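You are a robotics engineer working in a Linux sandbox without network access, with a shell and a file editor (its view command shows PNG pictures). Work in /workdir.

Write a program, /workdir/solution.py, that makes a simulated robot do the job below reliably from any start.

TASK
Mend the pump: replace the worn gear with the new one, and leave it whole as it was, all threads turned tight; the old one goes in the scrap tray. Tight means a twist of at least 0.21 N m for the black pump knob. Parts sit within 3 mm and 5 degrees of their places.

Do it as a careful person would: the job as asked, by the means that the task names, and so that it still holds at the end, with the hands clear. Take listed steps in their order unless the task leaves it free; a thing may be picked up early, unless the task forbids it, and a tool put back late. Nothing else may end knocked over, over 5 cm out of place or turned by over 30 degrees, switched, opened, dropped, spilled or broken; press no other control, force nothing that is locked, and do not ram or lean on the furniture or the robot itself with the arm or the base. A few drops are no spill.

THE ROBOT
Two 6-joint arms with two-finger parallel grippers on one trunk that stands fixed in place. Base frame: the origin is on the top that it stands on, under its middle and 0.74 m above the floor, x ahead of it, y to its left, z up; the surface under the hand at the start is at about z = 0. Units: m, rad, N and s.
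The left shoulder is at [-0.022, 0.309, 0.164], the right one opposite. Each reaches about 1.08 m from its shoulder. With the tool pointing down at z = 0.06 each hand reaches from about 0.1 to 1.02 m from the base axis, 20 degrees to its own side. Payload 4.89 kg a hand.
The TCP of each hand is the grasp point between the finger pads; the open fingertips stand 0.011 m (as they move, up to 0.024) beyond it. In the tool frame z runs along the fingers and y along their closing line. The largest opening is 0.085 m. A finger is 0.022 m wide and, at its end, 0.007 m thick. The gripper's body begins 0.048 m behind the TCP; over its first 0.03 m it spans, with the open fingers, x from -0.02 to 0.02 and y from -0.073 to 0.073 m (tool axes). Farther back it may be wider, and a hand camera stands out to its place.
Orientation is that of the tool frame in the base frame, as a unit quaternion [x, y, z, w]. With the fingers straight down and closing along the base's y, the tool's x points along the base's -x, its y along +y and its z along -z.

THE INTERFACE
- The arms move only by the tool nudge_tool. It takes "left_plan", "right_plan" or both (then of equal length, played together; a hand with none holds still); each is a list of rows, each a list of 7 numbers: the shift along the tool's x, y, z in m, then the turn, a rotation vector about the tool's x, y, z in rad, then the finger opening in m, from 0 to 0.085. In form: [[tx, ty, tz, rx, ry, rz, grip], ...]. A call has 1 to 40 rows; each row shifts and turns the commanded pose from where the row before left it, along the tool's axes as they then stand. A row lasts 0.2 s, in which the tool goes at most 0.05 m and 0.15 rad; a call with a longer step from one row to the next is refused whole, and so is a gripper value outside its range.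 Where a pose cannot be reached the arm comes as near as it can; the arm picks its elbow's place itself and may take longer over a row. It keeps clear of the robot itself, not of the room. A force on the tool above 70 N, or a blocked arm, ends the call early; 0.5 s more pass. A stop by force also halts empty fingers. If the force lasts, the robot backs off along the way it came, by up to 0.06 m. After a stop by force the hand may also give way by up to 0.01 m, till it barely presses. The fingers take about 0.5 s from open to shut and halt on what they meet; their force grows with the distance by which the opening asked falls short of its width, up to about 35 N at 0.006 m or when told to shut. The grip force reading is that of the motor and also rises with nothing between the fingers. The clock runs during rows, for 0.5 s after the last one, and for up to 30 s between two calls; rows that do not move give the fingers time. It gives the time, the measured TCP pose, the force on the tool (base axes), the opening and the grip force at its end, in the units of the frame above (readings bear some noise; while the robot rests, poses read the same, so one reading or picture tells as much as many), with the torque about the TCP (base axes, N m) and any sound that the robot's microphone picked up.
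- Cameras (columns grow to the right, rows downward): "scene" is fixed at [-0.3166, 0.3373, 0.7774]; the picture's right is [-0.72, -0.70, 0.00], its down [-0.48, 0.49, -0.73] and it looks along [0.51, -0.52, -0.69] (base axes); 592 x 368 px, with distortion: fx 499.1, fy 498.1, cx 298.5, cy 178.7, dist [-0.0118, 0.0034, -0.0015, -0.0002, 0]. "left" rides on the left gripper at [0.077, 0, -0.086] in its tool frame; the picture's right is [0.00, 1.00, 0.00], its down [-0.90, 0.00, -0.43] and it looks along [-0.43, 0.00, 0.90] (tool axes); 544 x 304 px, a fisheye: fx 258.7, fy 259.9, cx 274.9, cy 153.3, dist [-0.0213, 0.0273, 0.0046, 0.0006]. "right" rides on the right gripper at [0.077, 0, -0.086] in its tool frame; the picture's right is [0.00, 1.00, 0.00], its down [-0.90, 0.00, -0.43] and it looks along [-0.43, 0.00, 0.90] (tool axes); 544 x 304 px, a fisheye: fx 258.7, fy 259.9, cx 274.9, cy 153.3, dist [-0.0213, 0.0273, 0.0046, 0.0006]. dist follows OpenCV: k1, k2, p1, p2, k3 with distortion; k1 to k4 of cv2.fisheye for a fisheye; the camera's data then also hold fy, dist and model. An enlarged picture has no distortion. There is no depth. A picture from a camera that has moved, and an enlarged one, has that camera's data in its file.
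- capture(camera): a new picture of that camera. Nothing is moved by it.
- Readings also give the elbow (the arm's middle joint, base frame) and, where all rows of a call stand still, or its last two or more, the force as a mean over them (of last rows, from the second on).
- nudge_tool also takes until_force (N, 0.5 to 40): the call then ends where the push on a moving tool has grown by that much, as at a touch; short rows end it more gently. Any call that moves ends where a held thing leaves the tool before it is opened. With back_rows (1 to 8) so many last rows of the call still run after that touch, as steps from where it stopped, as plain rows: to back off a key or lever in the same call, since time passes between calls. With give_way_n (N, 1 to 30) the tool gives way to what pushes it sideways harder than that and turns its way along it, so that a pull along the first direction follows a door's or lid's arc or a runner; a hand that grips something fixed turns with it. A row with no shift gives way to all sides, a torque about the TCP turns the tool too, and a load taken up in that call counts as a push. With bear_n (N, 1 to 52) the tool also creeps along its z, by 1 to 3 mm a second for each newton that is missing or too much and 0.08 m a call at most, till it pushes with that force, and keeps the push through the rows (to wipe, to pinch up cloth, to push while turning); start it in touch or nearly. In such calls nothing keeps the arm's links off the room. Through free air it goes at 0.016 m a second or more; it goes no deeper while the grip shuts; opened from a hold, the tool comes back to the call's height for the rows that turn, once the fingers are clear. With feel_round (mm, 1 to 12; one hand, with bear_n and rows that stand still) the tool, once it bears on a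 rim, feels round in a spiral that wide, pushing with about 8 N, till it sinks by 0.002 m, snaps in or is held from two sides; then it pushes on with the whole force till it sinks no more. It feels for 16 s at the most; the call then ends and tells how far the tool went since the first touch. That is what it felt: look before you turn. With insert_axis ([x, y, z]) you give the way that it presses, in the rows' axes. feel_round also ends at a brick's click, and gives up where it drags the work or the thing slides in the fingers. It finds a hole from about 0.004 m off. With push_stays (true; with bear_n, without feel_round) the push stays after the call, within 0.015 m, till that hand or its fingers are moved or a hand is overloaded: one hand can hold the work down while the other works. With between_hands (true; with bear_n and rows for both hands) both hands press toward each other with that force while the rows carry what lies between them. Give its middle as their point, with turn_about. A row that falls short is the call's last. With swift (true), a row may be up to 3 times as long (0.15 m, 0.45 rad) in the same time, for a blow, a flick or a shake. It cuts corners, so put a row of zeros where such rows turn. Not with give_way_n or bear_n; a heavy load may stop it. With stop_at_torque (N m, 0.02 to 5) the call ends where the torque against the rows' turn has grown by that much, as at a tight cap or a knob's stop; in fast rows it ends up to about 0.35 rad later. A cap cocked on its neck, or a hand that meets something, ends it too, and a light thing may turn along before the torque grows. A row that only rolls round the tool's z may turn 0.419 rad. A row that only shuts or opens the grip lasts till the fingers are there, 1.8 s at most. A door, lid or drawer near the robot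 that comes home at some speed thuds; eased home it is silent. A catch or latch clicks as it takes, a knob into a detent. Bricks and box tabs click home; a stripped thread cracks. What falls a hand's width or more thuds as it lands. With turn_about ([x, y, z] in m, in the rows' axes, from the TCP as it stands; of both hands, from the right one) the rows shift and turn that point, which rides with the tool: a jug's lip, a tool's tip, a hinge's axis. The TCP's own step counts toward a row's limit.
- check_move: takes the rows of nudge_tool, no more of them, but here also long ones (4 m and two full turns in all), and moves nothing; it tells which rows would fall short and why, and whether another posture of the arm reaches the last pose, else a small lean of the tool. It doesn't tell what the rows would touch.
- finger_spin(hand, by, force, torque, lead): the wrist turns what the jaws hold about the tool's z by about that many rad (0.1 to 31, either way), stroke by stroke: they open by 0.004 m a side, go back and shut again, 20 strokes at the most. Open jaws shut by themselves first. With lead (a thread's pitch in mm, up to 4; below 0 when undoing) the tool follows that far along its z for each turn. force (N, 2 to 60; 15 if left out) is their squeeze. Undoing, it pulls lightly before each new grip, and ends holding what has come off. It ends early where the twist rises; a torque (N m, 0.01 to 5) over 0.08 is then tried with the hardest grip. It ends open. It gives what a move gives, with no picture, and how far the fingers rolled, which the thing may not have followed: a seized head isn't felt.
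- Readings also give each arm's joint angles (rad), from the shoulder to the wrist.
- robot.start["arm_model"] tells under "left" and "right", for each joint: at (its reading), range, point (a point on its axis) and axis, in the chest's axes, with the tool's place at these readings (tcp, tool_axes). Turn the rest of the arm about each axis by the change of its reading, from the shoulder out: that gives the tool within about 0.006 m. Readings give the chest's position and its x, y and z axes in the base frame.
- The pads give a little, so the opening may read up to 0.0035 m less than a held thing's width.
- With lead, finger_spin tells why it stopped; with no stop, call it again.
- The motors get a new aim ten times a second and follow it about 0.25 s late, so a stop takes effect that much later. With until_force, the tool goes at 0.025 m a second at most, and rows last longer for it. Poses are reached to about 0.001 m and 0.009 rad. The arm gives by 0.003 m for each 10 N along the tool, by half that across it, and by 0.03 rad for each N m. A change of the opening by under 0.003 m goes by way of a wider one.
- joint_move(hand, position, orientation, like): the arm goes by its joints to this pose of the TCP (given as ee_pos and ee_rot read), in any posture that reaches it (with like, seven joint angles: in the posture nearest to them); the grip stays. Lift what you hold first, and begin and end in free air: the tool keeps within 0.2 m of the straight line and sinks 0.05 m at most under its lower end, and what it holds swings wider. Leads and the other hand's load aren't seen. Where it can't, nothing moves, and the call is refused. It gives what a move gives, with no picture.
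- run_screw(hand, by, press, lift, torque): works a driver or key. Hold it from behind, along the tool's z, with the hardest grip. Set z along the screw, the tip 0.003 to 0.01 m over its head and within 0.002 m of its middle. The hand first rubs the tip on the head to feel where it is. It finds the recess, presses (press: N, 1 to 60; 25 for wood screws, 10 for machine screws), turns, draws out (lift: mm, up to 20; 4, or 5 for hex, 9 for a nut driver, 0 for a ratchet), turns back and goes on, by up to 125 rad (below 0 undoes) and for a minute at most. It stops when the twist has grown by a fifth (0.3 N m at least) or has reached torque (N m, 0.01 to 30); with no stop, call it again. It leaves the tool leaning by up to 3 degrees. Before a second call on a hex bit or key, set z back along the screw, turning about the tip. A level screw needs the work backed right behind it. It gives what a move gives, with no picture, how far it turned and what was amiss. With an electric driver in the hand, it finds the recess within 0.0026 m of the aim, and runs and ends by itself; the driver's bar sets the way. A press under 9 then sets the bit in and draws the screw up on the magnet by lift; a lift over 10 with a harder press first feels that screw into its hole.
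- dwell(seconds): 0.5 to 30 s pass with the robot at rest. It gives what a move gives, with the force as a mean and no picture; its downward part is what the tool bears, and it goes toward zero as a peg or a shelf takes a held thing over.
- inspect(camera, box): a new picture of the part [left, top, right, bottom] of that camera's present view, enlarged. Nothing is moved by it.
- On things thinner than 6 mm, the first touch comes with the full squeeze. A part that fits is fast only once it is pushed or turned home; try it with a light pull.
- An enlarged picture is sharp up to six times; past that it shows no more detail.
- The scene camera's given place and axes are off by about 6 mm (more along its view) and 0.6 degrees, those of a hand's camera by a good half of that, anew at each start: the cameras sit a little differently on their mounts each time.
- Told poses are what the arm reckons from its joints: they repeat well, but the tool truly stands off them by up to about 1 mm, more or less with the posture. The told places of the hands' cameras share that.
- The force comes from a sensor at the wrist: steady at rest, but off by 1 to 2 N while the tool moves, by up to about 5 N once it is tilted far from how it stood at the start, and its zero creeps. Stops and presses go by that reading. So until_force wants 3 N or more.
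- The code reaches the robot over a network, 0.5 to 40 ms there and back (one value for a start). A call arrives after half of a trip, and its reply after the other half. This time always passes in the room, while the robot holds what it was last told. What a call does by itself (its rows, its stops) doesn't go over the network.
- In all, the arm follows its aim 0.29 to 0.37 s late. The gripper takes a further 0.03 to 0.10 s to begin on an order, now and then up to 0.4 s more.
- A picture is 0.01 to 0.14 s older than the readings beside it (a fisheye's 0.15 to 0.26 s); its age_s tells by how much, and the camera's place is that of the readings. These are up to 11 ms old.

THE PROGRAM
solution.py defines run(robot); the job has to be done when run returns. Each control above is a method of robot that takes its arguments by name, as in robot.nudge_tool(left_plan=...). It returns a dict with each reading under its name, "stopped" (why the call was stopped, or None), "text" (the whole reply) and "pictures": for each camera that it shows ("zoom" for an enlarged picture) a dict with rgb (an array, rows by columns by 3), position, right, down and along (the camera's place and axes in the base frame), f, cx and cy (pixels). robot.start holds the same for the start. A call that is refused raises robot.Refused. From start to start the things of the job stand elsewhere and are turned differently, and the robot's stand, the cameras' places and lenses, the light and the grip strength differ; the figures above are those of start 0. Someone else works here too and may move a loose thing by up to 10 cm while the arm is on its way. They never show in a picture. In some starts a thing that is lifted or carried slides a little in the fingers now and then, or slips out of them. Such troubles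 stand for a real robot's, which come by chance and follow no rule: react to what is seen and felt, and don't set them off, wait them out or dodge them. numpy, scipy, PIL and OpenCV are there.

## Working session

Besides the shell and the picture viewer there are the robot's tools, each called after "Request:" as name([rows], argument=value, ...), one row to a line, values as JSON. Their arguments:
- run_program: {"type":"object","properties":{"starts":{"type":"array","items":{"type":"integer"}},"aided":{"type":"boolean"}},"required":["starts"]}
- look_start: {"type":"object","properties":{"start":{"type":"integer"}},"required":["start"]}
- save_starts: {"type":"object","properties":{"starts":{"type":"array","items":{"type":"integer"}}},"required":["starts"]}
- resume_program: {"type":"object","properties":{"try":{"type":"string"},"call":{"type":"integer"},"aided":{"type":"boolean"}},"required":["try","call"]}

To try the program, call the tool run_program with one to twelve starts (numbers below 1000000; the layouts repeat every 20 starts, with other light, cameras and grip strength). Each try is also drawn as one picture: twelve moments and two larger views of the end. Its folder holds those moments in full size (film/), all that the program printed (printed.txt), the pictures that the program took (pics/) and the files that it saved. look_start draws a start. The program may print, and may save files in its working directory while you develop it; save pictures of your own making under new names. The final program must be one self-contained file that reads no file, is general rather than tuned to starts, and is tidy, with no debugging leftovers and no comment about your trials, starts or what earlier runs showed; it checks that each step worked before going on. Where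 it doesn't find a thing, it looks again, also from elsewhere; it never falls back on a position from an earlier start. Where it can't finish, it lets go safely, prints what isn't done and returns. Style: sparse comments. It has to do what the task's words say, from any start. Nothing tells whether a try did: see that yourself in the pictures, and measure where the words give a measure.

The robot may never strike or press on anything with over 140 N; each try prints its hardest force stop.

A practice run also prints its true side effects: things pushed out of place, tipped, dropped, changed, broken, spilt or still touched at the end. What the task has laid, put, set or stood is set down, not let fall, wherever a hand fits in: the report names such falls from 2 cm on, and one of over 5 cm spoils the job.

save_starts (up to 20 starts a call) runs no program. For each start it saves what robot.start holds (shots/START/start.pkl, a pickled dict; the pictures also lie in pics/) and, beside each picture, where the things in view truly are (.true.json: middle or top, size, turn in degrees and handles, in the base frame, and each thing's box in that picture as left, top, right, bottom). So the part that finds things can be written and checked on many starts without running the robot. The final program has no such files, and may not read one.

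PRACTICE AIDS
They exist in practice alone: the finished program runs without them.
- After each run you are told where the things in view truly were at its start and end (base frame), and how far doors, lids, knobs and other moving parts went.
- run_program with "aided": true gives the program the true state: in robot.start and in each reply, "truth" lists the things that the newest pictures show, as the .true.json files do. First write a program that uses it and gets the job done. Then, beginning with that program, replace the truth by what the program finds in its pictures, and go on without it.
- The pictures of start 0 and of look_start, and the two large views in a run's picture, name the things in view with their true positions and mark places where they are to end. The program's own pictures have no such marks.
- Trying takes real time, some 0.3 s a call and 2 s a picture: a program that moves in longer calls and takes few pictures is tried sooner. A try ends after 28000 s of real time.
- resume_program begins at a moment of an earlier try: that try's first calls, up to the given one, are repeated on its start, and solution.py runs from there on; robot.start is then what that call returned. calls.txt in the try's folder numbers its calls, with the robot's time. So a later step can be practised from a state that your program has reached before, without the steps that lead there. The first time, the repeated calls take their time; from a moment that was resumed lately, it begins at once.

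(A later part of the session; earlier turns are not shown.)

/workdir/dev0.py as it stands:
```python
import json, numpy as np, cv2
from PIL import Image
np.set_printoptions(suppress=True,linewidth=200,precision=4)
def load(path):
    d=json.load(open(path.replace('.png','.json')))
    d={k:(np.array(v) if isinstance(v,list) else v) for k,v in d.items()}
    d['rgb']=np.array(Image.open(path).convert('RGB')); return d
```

View /tmp/a.png

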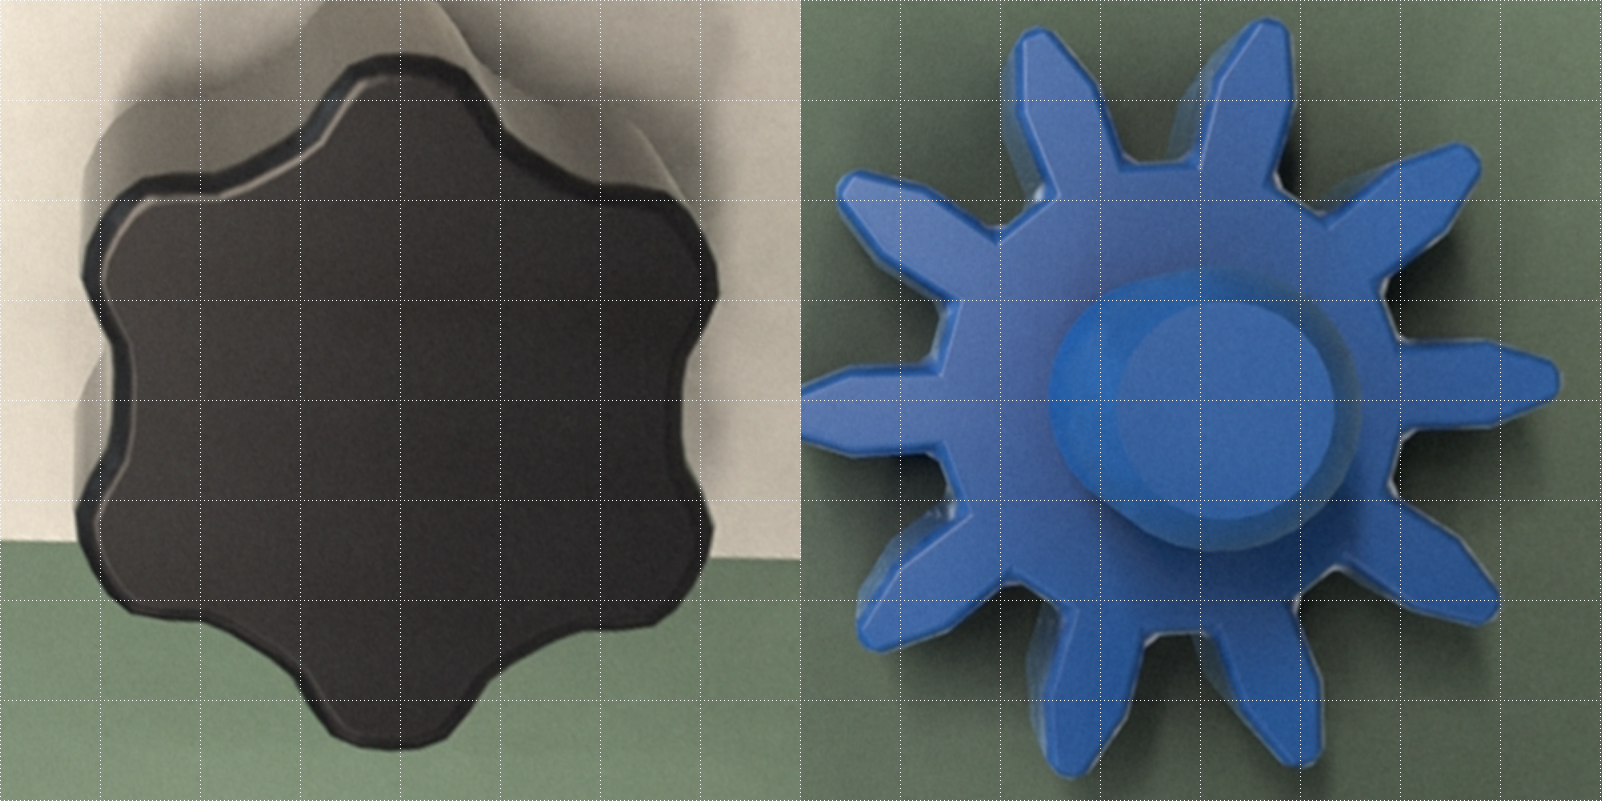

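```bash
mkdir -p /workdir/src; cd /workdir; cat > src/a_head.py <<'E'
"""Mend the gear pump: open it, scrap the worn gear, fit the new one, close and tighten it."""
import cv2
import numpy as np
from scipy.ndimage import gaussian_filter1d, map_coordinates
from scipy.optimize import least_squares
from scipy.spatial.transform import Rotation as Rot

PI = np.pi
UP = np.array([0.0, 0.0, 1.0])

# The pump: distances from its middle and heights over the table.
STUD_OUT, GEAR_OUT = 0.051, 0.016
CHAMBER_Z, HOUSING_Z, COVER_Z, STUD_Z = 0.030, 0.046, 0.070, 0.082
TRAY_FLOOR, TRAY_RIM = 0.004, 0.028


class Failed(Exception):
    pass


def frame(p, yaw=0.0):
    T = np.eye(4)
    T[:3, :3] = Rot.from_rotvec([0, 0, yaw]).as_matrix()
    T[:3, 3] = p
    return T


def moved(T, step):
    """T shifted and turned along its own axes."""
    D = np.eye(4)
    D[:3, :3] = Rot.from_rotvec(step[3:6]).as_matrix()
    D[:3, 3] = step[:3]
    return T @ D


def shifted(T, d):
    return frame(d) @ T


def apply(T, X):
    return X @ T[:3, :3].T + T[:3, 3]


inv = np.linalg.inv


def pos(T):
    return T[:3, 3].copy()


def yaw_of(T):
    return np.arctan2(T[1, 0] - T[0, 1], T[0, 0] + T[1, 1])


def tilt_of(T):
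    return np.arccos(np.clip(T[2, 2], -1, 1))


def wrap(a, period=2 * PI):
    return (a + period / 2) % period - period / 2


def heading(a):
    return np.array([np.cos(a), np.sin(a), 0.0])


def apart(a, b):
    return np.hypot(a[0] - b[0], a[1] - b[1])


E
cat > src/b_vision.py <<'E'
class View:
    """A picture with its camera; mount is the correction of the told camera pose."""

    def __init__(self, pic, mount=np.zeros(6)):
        self.rgb = np.asarray(pic["rgb"])[..., :3]
        self.told = frame(pic["position"])
        self.told[:3, :3] = Rot.from_matrix(np.c_[pic["right"], pic["down"], pic["along"]]).as_matrix()
        self.f = np.array([pic["f"], pic.get("fy", pic["f"])])
        self.c = np.array([pic["cx"], pic["cy"]])
        self.dist = pic["dist"] if pic.get("model") == "fisheye" else None
        self.mount(mount)

    def mount(self, mount):
        self.pose = moved(self.told, mount)
        self.eye = pos(self.pose)

    def project(self, X):
        v = (X - self.eye) @ self.pose[:3, :3]
        if self.dist is None:
            return v[..., :2] / np.maximum(v[..., 2:], 1e-3) * self.f + self.c
        r = np.hypot(v[..., 0], v[..., 1]) + 1e-9
        a = np.minimum(np.arctan2(r, v[..., 2]), 1.4)
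        a = a * (1 + sum(k * a ** (2 * i + 2) for i, k in enumerate(self.dist)))
        return v[..., :2] * (a / r)[..., None] * self.f + self.c

    def inside(self, uv, margin=2):
        h, w = self.rgb.shape[:2]
        ok = (uv > margin).all(-1) & (uv < np.array([w, h]) - 1 - margin).all(-1)
        if self.dist is not None:
            ok &= np.linalg.norm((uv - self.c) / self.f, axis=-1) < 1.02
        return ok

    def plan(self, image, centre, half, res):
        """The image laid onto the level plane through centre: columns along x, rows along y."""
        g = np.arange(-round(half / res), round(half / res) + 1) * res
        X = np.stack(np.broadcast_arrays(centre[0] + g[None, :], centre[1] + g[:, None], centre[2]), -1)
        uv = self.project(X).astype(np.float32)
        flat = cv2.remap(image, uv[..., 0], uv[..., 1], cv2.INTER_LINEAR, borderMode=cv2.BORDER_REPLICATE)
        return flat, self.inside(uv)


def darkness(rgb):
    return -0.25 * np.log(rgb.astype(np.float32).mean(-1) + 8)


def blueness(rgb):
    c = rgb.astype(np.float32)
    return (c[..., 2] - 0.5 * c[..., 0] - 0.5 * c[..., 1]) / (c.sum(-1) + 30)


def brownness(rgb):
    c = rgb.astype(np.float32)
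    return (c[..., 0] - c[..., 2]) / (c.sum(-1) + 30)


def redness(rgb):
    c = rgb.astype(np.float32)
    return (c[..., 0] - 0.5 * c[..., 1] - 0.5 * c[..., 2]) / (c.sum(-1) + 30)


def whiteness(rgb):
    c = np.log(rgb.astype(np.float32) + 8)
    return 0.7 * c[..., 0] - 0.75 * c[..., 1] + 0.3 * c[..., 2]


class Prism:
    RES, HALF = 0.0001, 700

    def __init__(self, corners, low, high, spacing=0.0008):
        self.corners, self.low, self.high = corners, low, high
        ring = np.vstack([corners, corners[:1]])
        run = np.r_[0, np.cumsum(np.linalg.norm(np.diff(ring, axis=0), axis=1))]
        s = np.arange(0, run[-1], spacing)

        def at(t):
            return np.stack([np.interp(t % run[-1], run, ring[:, i]) for i in (0, 1)], -1)

        t = at(s + 0.0003) - at(s - 0.0003)
        self.points = at(s)
        self.normals = np.c_[t[:, 1], -t[:, 0], 0 * s] / np.linalg.norm(t, axis=1)[:, None]
        self.mask = self.raster(0.0, self.RES, self.HALF) > 0.5

    def raster(self, yaw, res, half):
        c, s = np.cos(yaw), np.sin(yaw)
        fine = 1 if res < 0.0002 else 4
        n = 2 * half + 1
        px = (self.corners @ np.array([[c, s], [-s, c]]) / res + half + 0.5) * fine - 0.5
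        image = np.zeros((n * fine, n * fine), np.uint8)
        cv2.fillPoly(image, [np.round(px * 16).astype(np.int32)], 255, shift=4)
        return cv2.resize(image, (n, n), interpolation=cv2.INTER_AREA).astype(np.float32) / 255

    def hides(self, eye, X):
        """Whether the lines of sight through X meet the prism, all in the part's frame."""
        d = X - eye
        z = np.linspace(self.low, self.high, 24)[:, None]
        xy = eye[:2] + d[:, :2] * ((z - eye[2]) / d[:, 2])[..., None]
        i = np.clip(np.round(xy / self.RES).astype(int) + self.HALF, 0, 2 * self.HALF)
        return self.mask[i[..., 1], i[..., 0]].any(0)


def star(count, profile):
    """Outline with count lobes, from (along, across) points of half a lobe in mm."""
    half = np.array([complex(*p) for p in profile]) / 1000
    lobe = np.r_[half[:0:-1].conj(), half]
    z = np.concatenate([lobe * np.exp(2j * PI * k / count) for k in range(count)])
    return np.c_[z.real, z.imag]


def disc(r):
    return r * np.array([heading(a)[:2] for a in np.arange(48) * PI / 24])


def oblong(a, b, r):
    return np.array([[sx * (a - r), sy * (b - r)] + r * heading((k + t) * PI / 2)[:2]
                     for k, (sx, sy) in enumerate([(1, 1), (-1, 1), (-1, -1), (1, -1)])
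                     for t in np.linspace(0, 1, 7)])


class Shape:
    """A part as upright prisms; its frame lies in the middle of its foot, x along a lobe or its length."""

    def __init__(self, name, prisms, look, fold, radius, height, width, grip_z, grip_turn):
        self.name, self.prisms, self.look = name, prisms, look
        self.period, self.radius, self.height = 2 * PI / fold, radius, height
        self.width, self.grip_z, self.grip_turn = width, grip_z, grip_turn
        self.top = prisms[0].high

    def silhouette(self, eye):
        """Points and normals of the outline that stands against the background."""
        body = self.prisms[0]
        points, normals = [], []
        for z in (body.high, body.low):
            X = np.c_[body.points, np.full(len(body.points), z)]
            d = X - eye
            side = (d * body.normals).sum(1) / d[:, 2] * (body.high - body.low)
            keep = side < 0.0003 if z == body.high else side > 0.0025
            for prism in self.prisms:
                for out in (0.0005, 0.001):
                    keep &= ~prism.hides(eye, X + out * body.normals)
            points.append(X[keep])
            normals.append(body.normals[keep])
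        return np.vstack(points), np.vstack(normals)


GEAR_BODY = [Prism(star(10, [(19.45, 0), (19.35, 0.8), (16.1, 2.25), (11.7, 2.15), (11.4, 3.6)]), 0.0003, 0.0147),
             Prism(disc(0.0063), 0.015, 0.036)]
KNOB_BODY = [Prism(star(6, [(16.0, 0), (15.4, 2.5), (13.0, 4.4), (11.4, 6.5)]), 0.0075, 0.0225),
             Prism(disc(0.009), 0.0, 0.0075)]
COVER_BODY = [Prism(oblong(0.066, 0.028, 0.005), 0.0, 0.024, 0.0015)]
KNOB = Shape("knob", KNOB_BODY, darkness, 6, 0.016, 0.023, 0.029, 0.029, 0.0)
NEW_GEAR = Shape("new gear", GEAR_BODY, blueness, 10, 0.0195, 0.036, 0.0125, 0.042, None)
WORN_GEAR = Shape("worn gear", GEAR_BODY, brownness, 10, 0.0195, 0.036, 0.0125, 0.042, None)
COVER = Shape("cover", COVER_BODY, whiteness, 2, 0.072, 0.024, 0.056, 0.024, 0.0)


def match(view, shape, near, reach):
    """Best (score, pose) of the upright part within reach of near, by its top face."""
    res = shape.radius / 36
    half = 44
    top = near + shape.top * UP
    image = cv2.GaussianBlur(shape.look(view.rgb), (0, 0), 1.0)
    flat, _ = view.plan(image, top, reach + half * res, res)
    best = (-1.0, None)
    count = 60 if shape is COVER else 12
    for yaw in np.arange(count) * shape.period / count:
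        body = shape.prisms[0].raster(yaw, res, half)
        band = cv2.dilate(body, cv2.getStructuringElement(cv2.MORPH_ELLIPSE, (13, 13)))
        scores = cv2.matchTemplate(flat, body, cv2.TM_CCOEFF_NORMED, mask=(band > 0).astype(np.float32))
        _, score, _, at = cv2.minMaxLoc(np.nan_to_num(scores, posinf=0, neginf=0))
        if score > best[0]:
            offset = (np.array(at) - (scores.shape[0] - 1) / 2) * res
            best = (score, frame(near + [*offset, 0], yaw))
    return best


class Edges:
    """The picture's edges within reach of the part's expected silhouette."""

    def __init__(self, view, image, shape, pose, reach, visible=None):
        X, N = shape.silhouette(apply(inv(pose), view.eye))
        keep = view.inside(view.project(apply(pose, X)), 6)
        if visible:
            keep &= visible(apply(pose, X))
        self.view, self.X, N = view, X[keep], N[keep]
        uv = view.project(apply(pose, self.X))
        t = view.project(apply(pose, self.X + 1e-4 * np.cross(UP, N))) - uv
        n = np.c_[t[:, 1], -t[:, 0]] / np.linalg.norm(t, axis=1)[:, None]
        self.n = n * np.sign((n * (view.project(apply(pose, self.X + 1e-4 * N)) - uv)).sum(1))[:, None]
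        self.metre = np.linalg.norm(pos(pose) - view.eye) / view.f[0]
        span = max(3.0, reach / self.metre)
        s = np.arange(-span - 3, span + 3.01, 0.5)
        line = uv[:, None] + self.n[:, None] * s[:, None]
        profile = map_coordinates(image, [line[..., 1], line[..., 0]], order=1, mode="nearest")
        drop = -gaussian_filter1d(profile, 2.4, axis=1, order=1, mode="nearest") * 7
        i = 1 + np.argmax((drop * np.exp(-0.7 * (s / span) ** 2))[:, 1:-1], 1)
        rows = np.arange(len(i))
        for _ in range(2):
            i = np.clip(i + np.sign(drop[rows, i + 1] - drop[rows, i - 1]).astype(int)
                        * (np.maximum(drop[rows, i + 1], drop[rows, i - 1]) > drop[rows, i]), 1, len(s) - 2)
        a, b, c = (drop[rows, i + k] for k in (-1, 0, 1))
        found = s[i] + 0.25 * np.clip((c - a) / np.maximum(2 * b - a - c, 1e-9), -2, 2)
        self.uv = uv + self.n * found[:, None]
        self.weight = np.clip((b - 0.015) / 0.06, 0, 1)

    def misses(self, pose):
        return ((self.view.project(apply(pose, self.X)) - self.uv) * self.n).sum(1) * self.metre

    def cost(self, pose):
        e = self.misses(pose) / 0.00015
        return 0.5 * self.weight * np.sign(e) * np.sqrt(np.log1p(e * e))

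    def support(self, pose):
        good = (np.abs(self.misses(pose)) < max(0.0003, self.metre)) & (self.weight > 0.25)
        return good.sum() / max(len(good), 20)


FLAT = np.array([0.01, 0.01, 1e-6, 1e-6, 1e-6, 0.3])


def refine(view, shape, pose, freedom=FLAT, reaches=(0.0015, 0.0007, 0.0004), visible=None, axes=None):
    """Fit the silhouette; freedom is the expected error along and about the axes."""
    image = shape.look(view.rgb)
    axes = pose if axes is None else axes
    local = inv(axes) @ pose
    x = np.zeros(6)
    for reach in reaches:
        edges = Edges(view, image, shape, moved(axes, x * freedom) @ local, reach, visible)
        x = least_squares(lambda x: np.r_[edges.cost(moved(axes, x * freedom) @ local), x], x, max_nfev=25).x
    pose = moved(axes, x * freedom) @ local
    return edges.support(pose), pose


def calibrate(views, shape, poses):
    """Camera mount and level poses of like parts, from views that were taken round them."""
    scale = np.r_[[0.004] * 3, [0.007] * 3, np.tile([0.01, 0.01, 0.3], len(poses))]

    def unpack(x):
        x = x * scale
        for view in views:
            view.mount(x[:6])
        return x[:6], [moved(T, [a, b, 0, 0, 0, c]) for T, (a, b, c) in zip(poses, x[6:].reshape(-1, 3))]

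    def cost(x):
        now = unpack(x)[1]
        return np.concatenate([x] + [edges.cost(now[k]) for k, edges in sights])

    def plain_cost(x):
        now = unpack(x)[1]
        return np.concatenate([x] + [0.3 * edges.weight * edges.misses(now[k]) / 0.0005 for k, edges in sights])

    images = [shape.look(view.rgb) for view in views]
    x = np.zeros(len(scale))
    for reach in (0.009, 0.003):
        now, sights = unpack(x)[1], []
        for view, image in zip(views, images):
            for k, pose in enumerate(now):
                found = match(view, shape, pos(pose), reach)[1]
                found = frame(pos(found), yaw_of(pose) + wrap(yaw_of(found) - yaw_of(pose), shape.period))
                support, found = refine(view, shape, found, FLAT + [0, 0, 0.004, 0, 0, 0])
                if support > 0.5:
                    sights.append((k, Edges(view, image, shape, found, 0.0004)))
        x = least_squares(plain_cost, x, loss="soft_l1").x
    for reach in (0.0008, 0.0004):
        now = unpack(x)[1]
        sights = [(k, Edges(view, image, shape, pose, reach))
                  for view, image in zip(views, images) for k, pose in enumerate(now)]
        x = least_squares(cost, x, max_nfev=30).x
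    mount, now = unpack(x)
    return mount, now, [edges.support(now[k]) for k, edges in sights]


E
cat > dev1.py <<'E'
from dev0 import *
exec(open('/workdir/src/a_head.py').read()+open('/workdir/src/b_vision.py').read())
def draw(view,shape,pose,visible=None,scale=1,im=None):
    im=cv2.resize(view.rgb,None,fx=scale,fy=scale,interpolation=cv2.INTER_CUBIC) if im is None else im
    e=Edges(view,shape.look(view.rgb),shape,pose,0.0004,visible)
    for p,q,w in zip(view.project(apply(pose,e.X)),e.uv,e.weight):
        cv2.circle(im,tuple(int(v) for v in np.round(((p+.5)*scale-.5))),1,(255,0,0) if w>0.25 else (255,255,0),-1)
    return im
def grid(ims,cols,out='/tmp/a.png'):
    h=max(i.shape[0] for i in ims); w=max(i.shape[1] for i in ims); rows=-(-len(ims)//cols)
    M=np.zeros((rows*h,cols*w,3),np.uint8)
    for k,i in enumerate(ims): M[k//cols*h:k//cols*h+i.shape[0],k%cols*w:k%cols*w+i.shape[1]]=i
    Image.fromarray(M).save(out)
E
cat > t2.py <<'E'
from dev1 import *
import time
P='runs/007_start1/pics/%03d_zoom.png'
K=[frame([0.23,-0.071,0.070],PI/2),frame([0.23,0.031,0.070],PI/2)]
for ids in ([17,24,30,37],[17,24,30],[17,37]):
    vs=[View(load(P%i)) for i in ids]
    t=time.time(); m,K2,s=calibrate(vs,KNOB,K); print(time.time()-t,m*1000,[(pos(k)*1000,np.degrees(yaw_of(k))) for k in K2],np.round(s,2))
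    if len(ids)==4: m4,K4,v4=m,K2,vs
np.save('/tmp/m1.npy',m4)
ims=[draw(v,KNOB,K4[1],im=draw(v,KNOB,K4[0])) for v in v4[:2]]
for i,k in [(15,0),(16,1),(22,0),(23,1),(28,0),(29,1),(35,0),(36,1)]:
    v=View(load(P%i),m4); sc,T=match(v,KNOB,pos(K4[k]),0.005); s,T=refine(v,KNOB,T); print(i,sc,s,pos(T)*1000,np.degrees(yaw_of(T)))
    if i in(15,35): ims.append(draw(v,KNOB,T))
for i,sh,p in [(8,NEW_GEAR,[0.224,-0.227,0]),(10,NEW_GEAR,[0.224,-0.227,0])]+[(i,WORN_GEAR,[0.23,-0.036,0.03]) for i in (143,144,148,149,151,152)]:
    v=View(load(P%i),m4); sc,T=match(v,sh,np.array(p),0.008); s,T=refine(v,sh,T); s2,T2=refine(v,sh,T,FLAT+[0,0,.004,0,0,0]); print(i,sc,s,pos(T)*1000,np.degrees(yaw_of(T)),s2,pos(T2)*1000)
    if i in(8,10,144,148,151): ims.append(draw(v,sh,T))
grid(ims,3)
E
python3 t2.py
```

```text
1.6710541248321533 [ 0.9928  1.1781  0.6541 -0.8811 -2.5096 -6.9243] [(array([230.2907, -71.5018,  70.    ]), np.float64(90.32875859722559)), (array([229.747 ,  30.5053,  70.    ]), np.float64(90.30607651465685))] [0.8  0.81 0.85 0.83 0.89 0.77 0.82 0.77]
1.24481201171875 [ 0.9663  1.1183  0.7182 -1.1998 -2.4937 -5.825 ] [(array([230.2518, -71.4625,  70.    ]), np.float64(90.28579938706936)), (array([229.8084,  30.5173,  70.    ]), np.float64(90.23304708206349))] [0.77 0.82 0.82 0.89 0.88 0.77]
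0.8034424781799316 [ 0.3992  0.9652  1.0879 -1.2774 -1.5077 -0.7443] [(array([229.9861, -71.3217,  70.    ]), np.float64(90.0181733643235)), (array([230.0323,  30.2786,  70.    ]), np.float64(89.96316462634923))] [0.79 0.84 0.76 0.77]
15 0.8892092704772949 0.7156862745098039 [230.3574 -71.5347  70.    ] 30.337875301702358
16 0.8766727447509766 0.7525773195876289 [229.7902  30.5898  70.    ] 30.25873567002321
22 0.8187879920005798 0.8431372549019608 [230.385  -71.7365  70.    ] 30.33246961578832
23 0.7396944761276245 0.9603174603174603 [229.8047  30.5995  70.    ] 30.334374710152858
28 0.881425678730011 0.9603174603174603 [230.3201 -71.4459  70.    ] 30.282578682891987
29 0.7810639142990112 0.8058252427184466 [229.7376  30.5548  70.    ] 30.261095158555968
35 0.921698272228241 0.7604166666666666 [230.2353 -71.5562  70.    ] 30.154387001619774
36 0.45239588618278503 0.7474747474747475 [229.7335  30.3987  70.    ] 30.41896041964271
8 0.9288467764854431 0.8947368421052632 [ 223.8155 -227.6692   -0.    ] 4.3396014392467706 0.9631578947368421 [ 223.9328 -227.6888   -0.9481]
10 0.7402421236038208 0.9915966386554622 [ 222.6453 -228.4318    0.    ] 4.461301813855667 0.9915966386554622 [ 222.6034 -228.4303    0.0924]
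143 0.9236543774604797 0.7104247104247104 [230.2946 -37.2094  30.    ] 0.5798527601627844 0.7297297297297297 [230.2798 -37.1887  30.8457]
144 0.9235479235649109 0.8494208494208494 [230.1993 -37.1343  30.    ] 0.3893840210699559 0.8494208494208494 [230.1933 -37.1309  30.2691]
148 0.9379925727844238 0.8260869565217391 [230.0452 -36.8474  30.    ] 0.1672535226075406 0.8260869565217391 [230.0417 -36.8445  30.0265]
149 0.936180830001831 0.9627329192546584 [230.0762 -36.861   30.    ] 0.2074862006375784 0.9565217391304348 [230.0281 -36.822   30.3919]
151 0.6760290265083313 0.5565217391304348 [229.6488 -36.5823  30.    ] 0.14938683158902905 0.5486725663716814 [229.3424 -36.5151  30.6537]
152 0.6740938425064087 0.37168141592920356 [230.1583 -36.6306  30.    ] -0.204688742546124 0.48214285714285715 [228.6677 -36.1866  33.3646]
```

View /tmp/a.png

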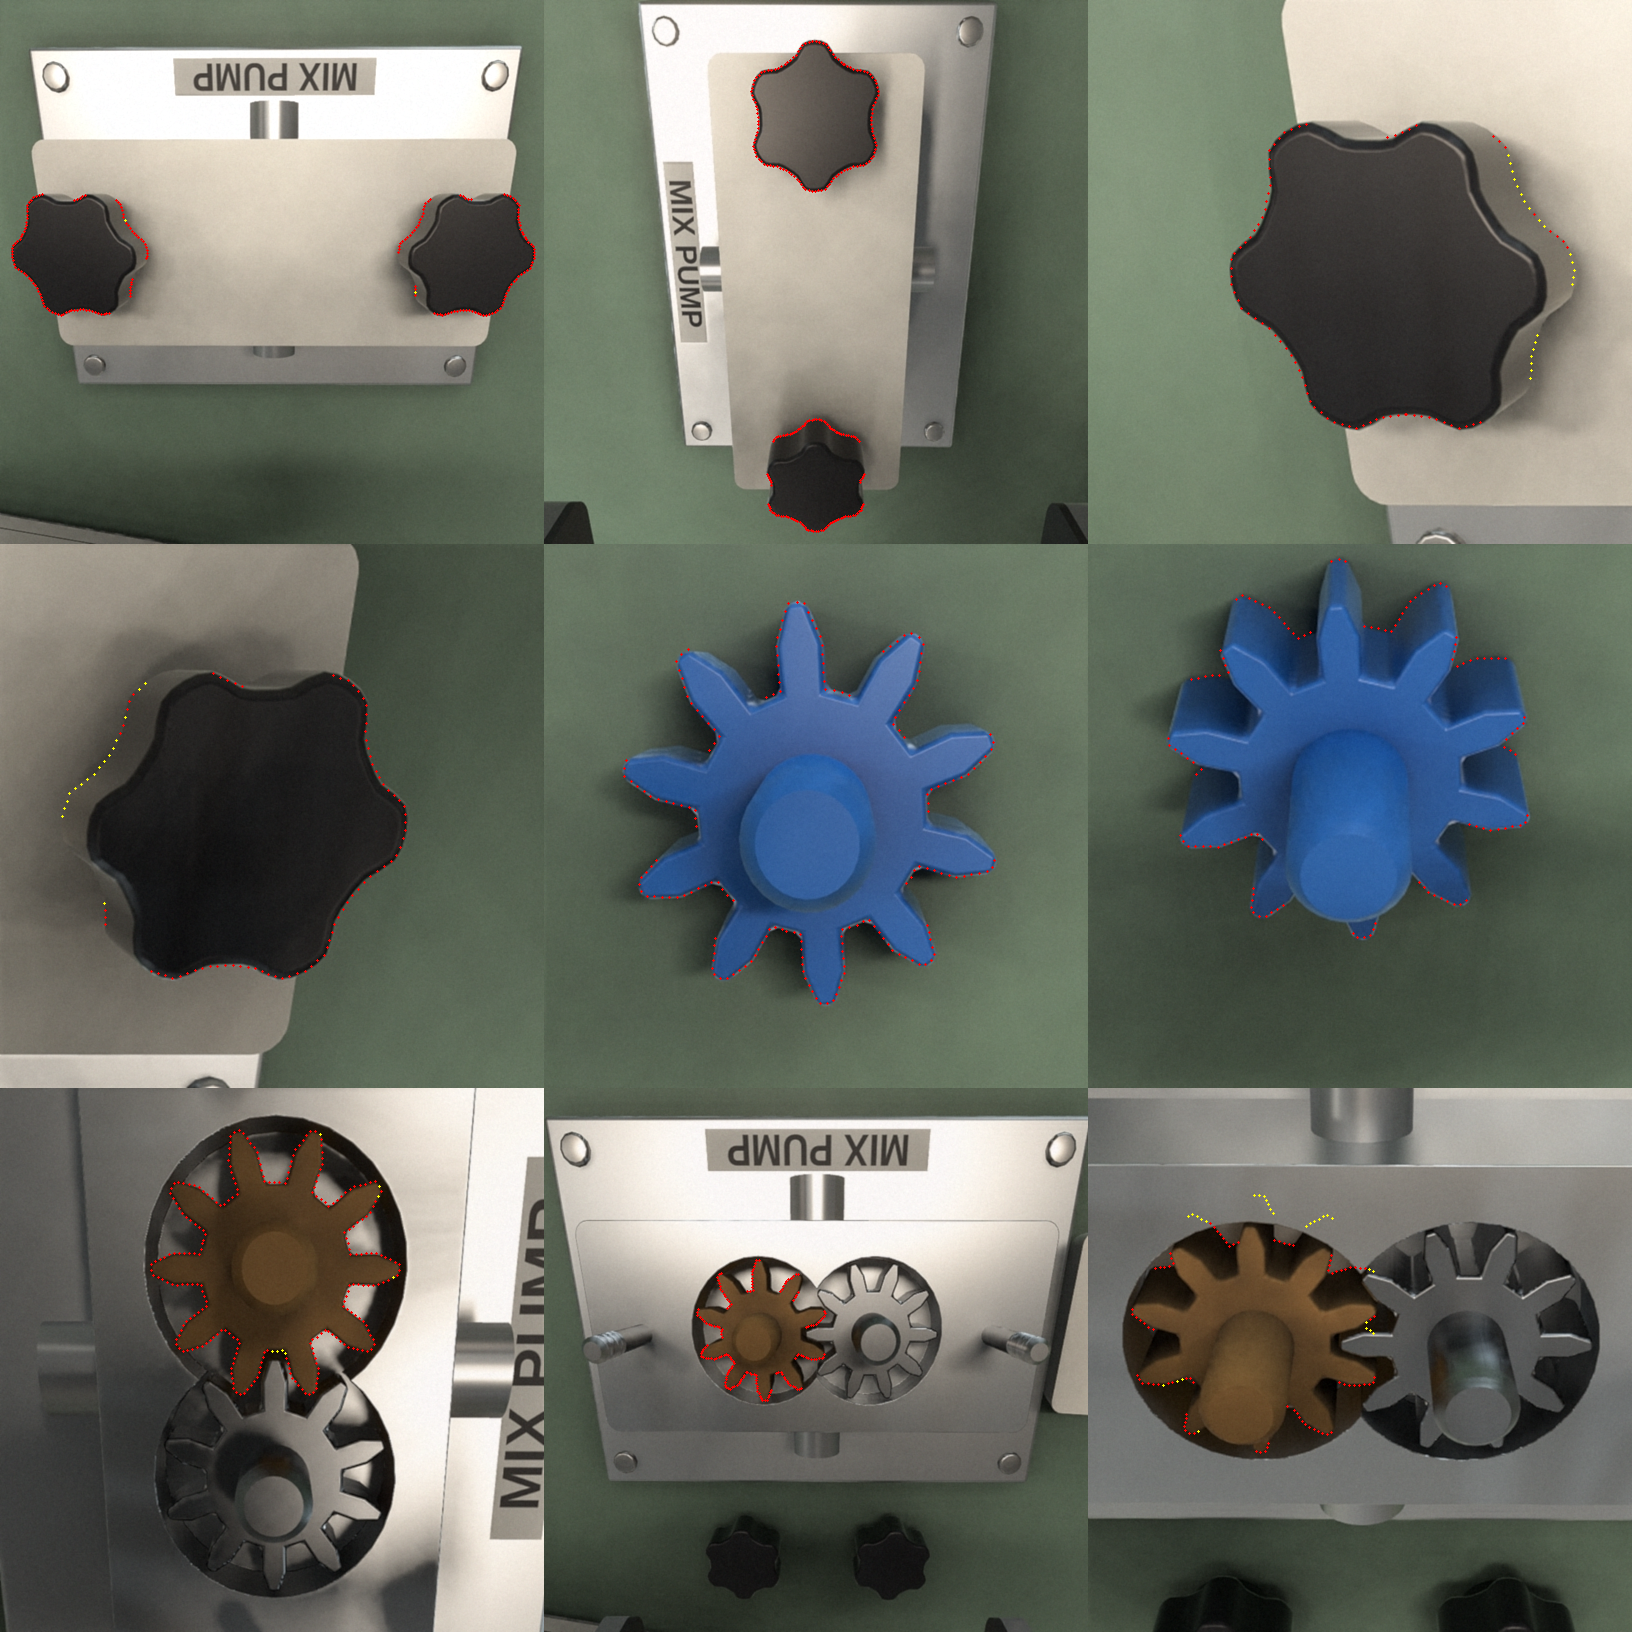

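```bash
cd /workdir; cat > src/c_arm.py <<'E'
FLIP = np.array([-1.0, 1.0, -1.0])


class Arm:
    """One arm. Its poses are those of the hand frame: z up the fingers, x away from the camera."""

    def __init__(self, robot, side):
        self.robot, self.side = robot, side
        self.sign = 1 if side == "right" else -1
        model = robot.start["arm_model"][side]
        self.base = np.array(model["point"][0])
        self.roll_limit = model["range"][6][1] - 0.12
        self.mount = np.zeros(6)
        self.opening = 0.085
        self.read(robot.start)
        self.aim = self.pose.copy()

    def read(self, reply):
        def get(key):
            return np.array(reply[f"{self.side}_{key}"])

        self.reply = reply
        self.pose = frame(get("ee_pos"))
        self.pose[:3, :3] = Rot.from_quat(get("ee_rot")).as_matrix() * FLIP
        self.gap, self.joints = float(get("finger_gap")), get("joint angles")
        self.force = get("mean force" if f"{self.side}_mean force" in reply else "contact_force")
        self.twist = get("torque")[2]
        self.stopped = reply["stopped"]

    def unwound(self, T):
        """T's yaw, counted the way the wrist now stands."""
        now = self.sign * (self.joints[0] - self.joints[6])
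        return now + wrap(yaw_of(T) - now)

    def yaw_range(self, T):
        d = apply(T, 0.242 * UP) - self.base
        middle = np.arctan2(d[1], d[0]) - self.sign * np.arcsin(min(1, 0.133 / np.hypot(d[0], d[1])))
        return middle - self.roll_limit, middle + self.roll_limit

    def yaw_for(self, T, before):
        low, high = self.yaw_range(T)
        options = yaw_of(T) + 2 * PI * np.arange(-1, 2)
        return min(options, key=lambda a: abs(a - before) + 100 * max(low - a, a - high, 0))

    def row(self, step):
        return [*map(float, step[:3] * FLIP), *map(float, step[3:6] * FLIP), self.opening]

    def still(self, count=1):
        return [self.row(np.zeros(6))] * count

    def rows(self, path, stride=0.04, turn=0.14):
        A, a, rows = self.aim, self.unwound(self.aim), []
        for B in path:
            b = self.yaw_for(B, a)
            lean_a, lean_b = (Rot.from_matrix((frame(0, -y) @ T)[:3, :3]).as_rotvec() for T, y in ((A, a), (B, b)))
            n = int(max(1, np.ceil(np.linalg.norm(pos(B) - pos(A)) / stride),
                        np.ceil((abs(b - a) + np.linalg.norm(lean_b - lean_a)) / turn)))
            last = A
            for t in np.arange(1, n + 1) / n:
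                T = moved(frame(pos(A) + t * (pos(B) - pos(A)), a + t * (b - a)),
                          np.r_[0, 0, 0, lean_a + t * (lean_b - lean_a)])
                D = inv(last) @ T
                rows.append(self.row(np.r_[pos(D), Rot.from_matrix(D[:3, :3]).as_rotvec()]))
                last = T
            A, a = B, b
        return rows

    def roll(self, angle, rise=0.0, rate=0.4):
        n = int(np.ceil(abs(angle) / rate))
        return [self.row(np.array([0, 0, rise, 0, 0, angle]) / n)] * n

    def play(self, rows, **options):
        """Run the rows and keep track of the commanded pose; True if nothing stopped them."""
        for i in range(0, len(rows), 40):
            self.read(self.robot.nudge_tool(**{self.side + "_plan": rows[i:i + 40]}, **options))
            for row in rows[i:i + 40]:
                self.aim = moved(self.aim, np.array(row[:6]) * np.tile(FLIP, 2))
            if self.stopped or "bear_n" in options:
                self.resync()
            if self.stopped:
                return False
        return True

    def resync(self):
        """Take the measured pose for the commanded one wherever they have clearly parted."""
        D = inv(self.aim) @ self.pose
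        d = np.r_[pos(D), Rot.from_matrix(D[:3, :3]).as_rotvec()]
        self.aim = moved(self.aim, d * (np.abs(d) > [0.001, 0.001, 0.0005, 0.02, 0.02, 0.02]))

    def go(self, *path, stride=0.04, settle=2):
        """Move through free air, and learn from the rest pose where the commanded one lies."""
        done = self.play(self.rows(path, stride) + self.still(settle))
        D = inv(self.aim) @ self.pose
        d = np.r_[pos(D), Rot.from_matrix(D[:3, :3]).as_rotvec()]
        slack = np.array([0.0006] * 3 + [0.007] * 3)
        self.aim = moved(self.aim, d - 0.7 * np.clip(d, -slack, slack))
        return done and np.linalg.norm(pos(self.pose) - pos(path[-1])) < 0.006

    def can(self, path):
        try:
            reply = self.robot.check_move(**{self.side + "_plan": self.rows(path, 4.0, 1.6)})
        except self.robot.Refused:
            return False
        return "short" not in reply["text"]

    def set_grip(self, opening):
        self.opening = float(opening)
        self.play(self.still())

    def lower(self, depth, force=5.0):
        """Feel straight down; True on a touch."""
        rows = self.rows([shifted(self.aim, -depth * UP)], 0.004)
        return not self.play(rows, until_force=force)

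    def capture(self):
        return View(self.robot.capture(camera=self.side)["pictures"][self.side], self.mount)

    def zoom(self, centre, radius):
        """Enlarged picture of a ball, or None if its middle is out of view."""
        v = apply(inv(self.pose), centre) * FLIP - [0.077, 0, -0.086]
        x, y, z = v[1], v @ [-0.902, 0, -0.431], v @ [-0.431, 0, 0.902]
        r = np.hypot(x, y) + 1e-9
        size = np.array(self.lens["rgb"].shape[1::-1])
        middle = self.lens["f"] * np.arctan2(r, z) / r * np.array([x, y]) + [self.lens["cx"], self.lens["cy"]]
        if (middle < 0).any() or (middle > size).any():
            return None
        half = max(self.lens["f"] * radius / np.linalg.norm(v), 30)
        box = np.r_[np.maximum(middle - half, 0), np.minimum(middle + half, size)]
        return View(self.robot.inspect(camera=self.side, box=[int(b) for b in box])["pictures"]["zoom"], self.mount)


E
grep -n . runs/007_start1/calls.txt | sed -n '96,110p' | cut -d: -f2- | tr '\n' ';'
cat > dbg.py <<'E'
import time, pickle
T0=time.time()
np.set_printoptions(suppress=True,linewidth=200,precision=4)
def show(h,tag=''):
    r=h.reply
    std={'stopped','text','time','truth','pictures','chest position','chest axes','arm_model'}
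    extra={k:v for k,v in r.items() if k not in std and not k.startswith(('left_','right_','stopped')) and 'allow a turn' not in k}
    print(tag,'t%.0f'%r['time'],'p',(pos(h.pose)*1000).round(1),'aim',((pos(h.aim)-pos(h.pose))*1000).round(1),'yaw %.1f'%np.degrees(h.unwound(h.pose)),'gap',h.gap,'f',h.force.round(1),'tw',h.twist,(r['stopped'] or '')[:150].replace('the force on the tool changed by as much as was asked','TOUCH').replace('the commanded pose now lies on the row','')[:110],extra or '')
def truth(h,name):
    return [(t['centre'],t['yaw'],t['tilt']) for t in h.reply.get('truth',[]) if t['name']==name and 'centre' in t]
E
cat > e4.py <<'E'
def run(robot):
    h=Arm(robot,'right'); h.opening=0.0
    h.lens=dict(rgb=np.zeros((304,544,3)),f=258.7,cx=274.9,cy=153.3); h.mount=np.array([0.4,0.97,1.09,-1.28,-1.5,-0.74])/1000
    def held(sh,rad=0.028):
        h.zoom(pos(h.pose)+[0,0,-sh.grip_z+0.012],rad)
    def put(xy,z,yaw,op):
        h.go(frame([*xy,0.14],yaw),frame([*xy,z+0.01],yaw)); h.lower(0.02,4); show(h,'put'); h.set_grip(op); h.go(frame([*xy,0.14],yaw))
    def pick(sh,near,op,turn=None,yaw0=0.0):
        h.opening=op
        h.go(frame([near[0],near[1],0.14],yaw0),frame(np.array(near)+0.06*heading(yaw0)+[0,0,0.085],yaw0))
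        v=h.zoom(np.array(near)+[0,0,0.015],sh.radius*1.3); sc,T=match(v,sh,np.array(near),0.008); s,T=refine(v,sh,T); print(sh.name,sc,s,pos(T)*1000,np.degrees(yaw_of(T)))
        y=yaw0 if turn is None else yaw0+wrap(yaw_of(T)+turn-yaw0,sh.period)
        G=frame(pos(T)+[0,0,sh.grip_z],y); h.go(shifted(G,0.04*UP)); h.go(G,stride=0.02); H=inv(h.pose)@T; h.set_grip(0); show(h,'grip'); held(sh,sh.radius*1.4)
        return T,H
    def trials(H,goal,over,offs,rad):
        for off in offs:
            Tg=moved(goal,[off[0]/1000,off[1]/1000,0,0,0,np.radians(off[2])])@inv(H); Tg=frame(pos(Tg),yaw_of(Tg))
            h.go(shifted(Tg,(over+0.012)*UP),stride=0.02); h.go(shifted(Tg,(over+0.003)*UP))
            print('off',off,'hover err',((pos(h.pose)-pos(Tg))*1000).round(1))
            h.lower(over+0.008,6); d=(pos(h.pose)-pos(Tg))*1000; print('  left',d.round(1),h.force)
            if d[2]>2:
                h.play(h.still(3),bear_n=10,feel_round=4); show(h,'  feel'); print('  left',((pos(h.pose)-pos(Tg))*1000).round(1))
            if off is not offs[-1]:
                h.go(shifted(h.aim,(over+0.006)*UP),stride=0.008)
    show(h,'start')
    h.go(frame([0.23,-0.02,0.14],PI/2)); held(COVER,0.075)
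    h.go(frame([0.34,0.14,0.14],PI/2)); held(COVER,0.075)
    put((0.34,0.14),0.024,PI/2,0.072)
    W,H=pick(WORN_GEAR,[0.23,-0.037,0.03],0.026,yaw0=PI/2)
    for i in range(3): h.go(shifted(h.aim,0.008*UP),stride=0.004); show(h,'lift')
    h.go(frame([0.23,-0.037,0.14],PI/2)); held(WORN_GEAR)
    put((0.23,0.24),0.046,PI/2,0.026); print(truth(h,'worn gear'))
    h.go(frame([0.23+0.06,-0.02,0.11],0)); h.zoom(np.array([0.23,-0.02,0.045]),0.042); print(truth(h,'steel drive gear'))
    h.go(frame([0.23,-0.02,0.11],0)); h.zoom(np.array([0.23,-0.02,0.045]),0.042)
    G,H=pick(NEW_GEAR,[0.224,-0.227,0.0],0.026,yaw0=PI/2)
    h.go(shifted(h.aim,0.1*UP)); held(NEW_GEAR)
    goal=frame(pos(W),yaw_of(G)+wrap(yaw_of(W)-yaw_of(G),NEW_GEAR.period))
    h.go(shifted(goal@inv(H),0.05*UP)); held(NEW_GEAR,0.04)
    trials(H,goal,0.016,[(0,0,0),(1.2,0,0),(0,2.5,0),(0,0,8),(0,0,0)],0.04)
    h.set_grip(0.026); h.go(frame([0.23,-0.037,0.14],PI/2),frame([0.23+0.06,-0.02,0.11],0)); h.zoom(np.array([0.23,-0.02,0.045]),0.042); print(truth(h,'new gear'),truth(h,'steel drive gear'))
    Cv,H=pick(COVER,[0.34,0.14,0.0],0.072,turn=0,yaw0=PI/2)
    h.go(shifted(h.aim,0.11*UP)); held(COVER,0.075)
    goal=frame([0.23,-0.0205,0.046],yaw_of(Cv)+wrap(PI/2-yaw_of(Cv),PI))
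    h.go(shifted(goal@inv(H),0.06*UP)); held(COVER,0.075)
    trials(H,goal,0.036,[(0,0,0),(1.2,0,0),(0,2.5,0),(0,0,0)],0.07)
    h.set_grip(0.072); h.go(frame([0.23,-0.02,0.14],PI/2)); h.capture(); print(truth(h,'white pump cover'))
    K,H=pick(KNOB,[0.32,-0.05,0.0],0.042,turn=0,yaw0=0)
    h.go(shifted(h.aim,0.11*UP)); held(KNOB)
    goal=frame([0.23,-0.0714,0.076],yaw_of(K))
    h.go(shifted(goal@inv(H),0.03*UP)); held(KNOB,0.04)
    trials(H,goal,0.007,[(0,0,0),(1.5,0,0),(0,3,0),(0,0,0)],0.04)
    print(truth(h,'black pump knob'))
E
cat src/a_head.py src/b_vision.py src/c_arm.py dbg.py e4.py > solution.py; python3 -c "import solution"
```

```text
96 191.2 s nudge_tool;97 191.2 s inspect;98 192.8 s nudge_tool;99 192.8 s inspect;100 194.2 s nudge_tool;101 195.6 s nudge_tool;102 197.0 s nudge_tool;103 198.4 s nudge_tool;104 200.2 s nudge_tool;105 200.2 s capture;106 200.2 s inspect;107 201.9 s nudge_tool;108 201.9 s inspect;109 202.9 s nudge_tool;110 204.7 s nudge_tool;
```

Request:
resume_program(try="007_start1", call=104, aided=true)

```text
start 1: the program ran to its end; ended at 380 s after 115 calls; force stops 0; side effects: pump knob is still touched; picture: runs/008_start1/film.png
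truly, at the start (base frame, m): new gear middle [0.224, -0.227, 0.018], turned -68.0 degrees; white pump cover middle [0.23, -0.02, 0.058], turned -90.0 degrees; black pump knob middle [0.23, 0.031, 0.082], turned -90.0 degrees; black pump knob middle [0.23, -0.071, 0.082], turned -90.0 degrees; scrap tray top [0.23, 0.25, 0.004], turned -87.0 degrees; leaflet middle [0.455, -0.152, 0.133], turned -101.0 degrees; grease carton middle [0.56, 0.41, 0.02], turned -82.0 degrees
truly, at the end (base frame, m): steel drive gear middle [0.23, -0.004, 0.048], turned -92.0 degrees; new gear middle [0.23, -0.036, 0.048], turned -71.0 degrees; white pump cover middle [0.389, 0.188, 0.012], turned -102.0 degrees; black pump knob middle [0.321, 0.01, 0.012], turned -63.0 degrees; black pump knob middle [0.23, -0.071, 0.088], turned -61.0 degrees; worn gear middle [0.23, 0.24, 0.022], turned -72.0 degrees; scrap tray top [0.23, 0.25, 0.004], turned -87.0 degrees; leaflet middle [0.455, -0.152, 0.133], turned -101.0 degrees; scrap tray middle [0.23, 0.25, 0.014], turned -87.0 degrees
[0.23, -0.036, 0.048], -71.0, 0)] []
cover 0.4632663130760193 0.2938775510204082 [339.7549 136.1659   0.    ] 176.40486727282544
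grip t298 p [340.1 137.6  29. ] aim [0.1 0.4 0. ] yaw 176.3 gap 0.0288 f [ 0.5 -1.6 17.2] tw 0.03 stopped in row 1 (right hand): the held thing left the tool; the commanded pose is now the measured one 
off (0, 0, 0) hover err [ 0.2 -0.3 39.7]
  left [ 0.1  0.  -4.7] [0.3 1.2 0.8]
off (1.2, 0, 0) hover err [ 0.2  0.  39.7]
  left [ 0.4  0.4 -4.9] [0.6 0.6 0.5]
off (0, 2.5, 0) hover err [-0.4 -0.3 39.3]
  left [-0.3  0.4 -4.5] [0.6 0.1 1. ]
off (0, 0, 0) hover err [-0.4  0.6 39.2]
  left [ 0.5  0.5 -4.7] [0.3 0.3 0.5]
[([0.389, 0.188, 0.012], -102.0, 0)]
knob 0.7542166113853455 0.9915254237288136 [320.4175 -50.6529   0.    ] -1.2863087006027853
grip t339 p [321.  -51.   29.8] aim [-0.4  0.2 -0.5] yaw -1.5 gap 0.0317 f [0.6 0.6 1. ] tw 0.05  
off (0, 0, 0) hover err [0.  0.3 9.7]
  left [-0.1  0.7  3.7] [ 0.2 -0.1  1.1]
  feel t352 p [230.4 -71.  109.2] aim [ 0.2 -0.6  0.2] yaw -1.9 gap 0.0317 f [0.1 1.2 8.7] tw 0.01 stopped in row 3 (right hand): it sank and bears again, or is held from two sides; the commanded pose is now t {'the right tool went since the first touch': [-0.0001, 0.0, -0.0002]}
  left [-0.2  0.7  3.5]
off (1.5, 0, 0) hover err [ 0.6  0.2 12.8]
  left [ 0.3  0.3 12.2] [ 0.7  0.3 -0.2]
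  feel t361 p [230.2 -71.2 109.6] aim [-0.  -0.5 -0. ] yaw -1.9 gap 0.0317 f [-0.4  0.8  6.5] tw 0.04 stopped in row 3 (right hand): it sank and bears again, or is held from two sides; the commanded pose is now t {'the right tool went since the first touch': [-0.0013, 0.0, -0.0007]}
  left [-1.9  0.6  3.9]
off (0, 3, 0) hover err [-0.6  0.  12.8]
  left [-0.5  0.  12.5] [0.6 1.1 1.2]
  feel t369 p [230.3 -71.2 109.3] aim [ 0.1 -0.  -0. ] yaw -1.5 gap 0.0317 f [-0.2 -0.5  6.9] tw 0.02 stopped in row 3 (right hand): it sank and bears again, or is held from two sides; the commanded pose is now t {'the right tool went since the first touch': [0.0003, -0.0024, -0.0089]}
  left [-0.3 -2.5  3.6]
off (0, 0, 0) hover err [-0.3  0.  10.5]
  left [-0.1  0.4  3.9] [0.8 0.5 0.4]
  feel t380 p [230.4 -71.4 109.3] aim [ 0.1 -0.3  0.3] yaw -1.9 gap 0.0317 f [0.4 2.  7.8] tw 0.03 stopped in row 3 (right hand): it sank and bears again, or is held from two sides; the commanded pose is now t {'the right tool went since the first touch': [-0.0001, 0.0, -0.0002]}
  left [-0.2  0.3  3.6]
[([0.321, 0.01, 0.012], -63.0, 0), ([0.23, -0.071, 0.088], -61.0, 0)]
```

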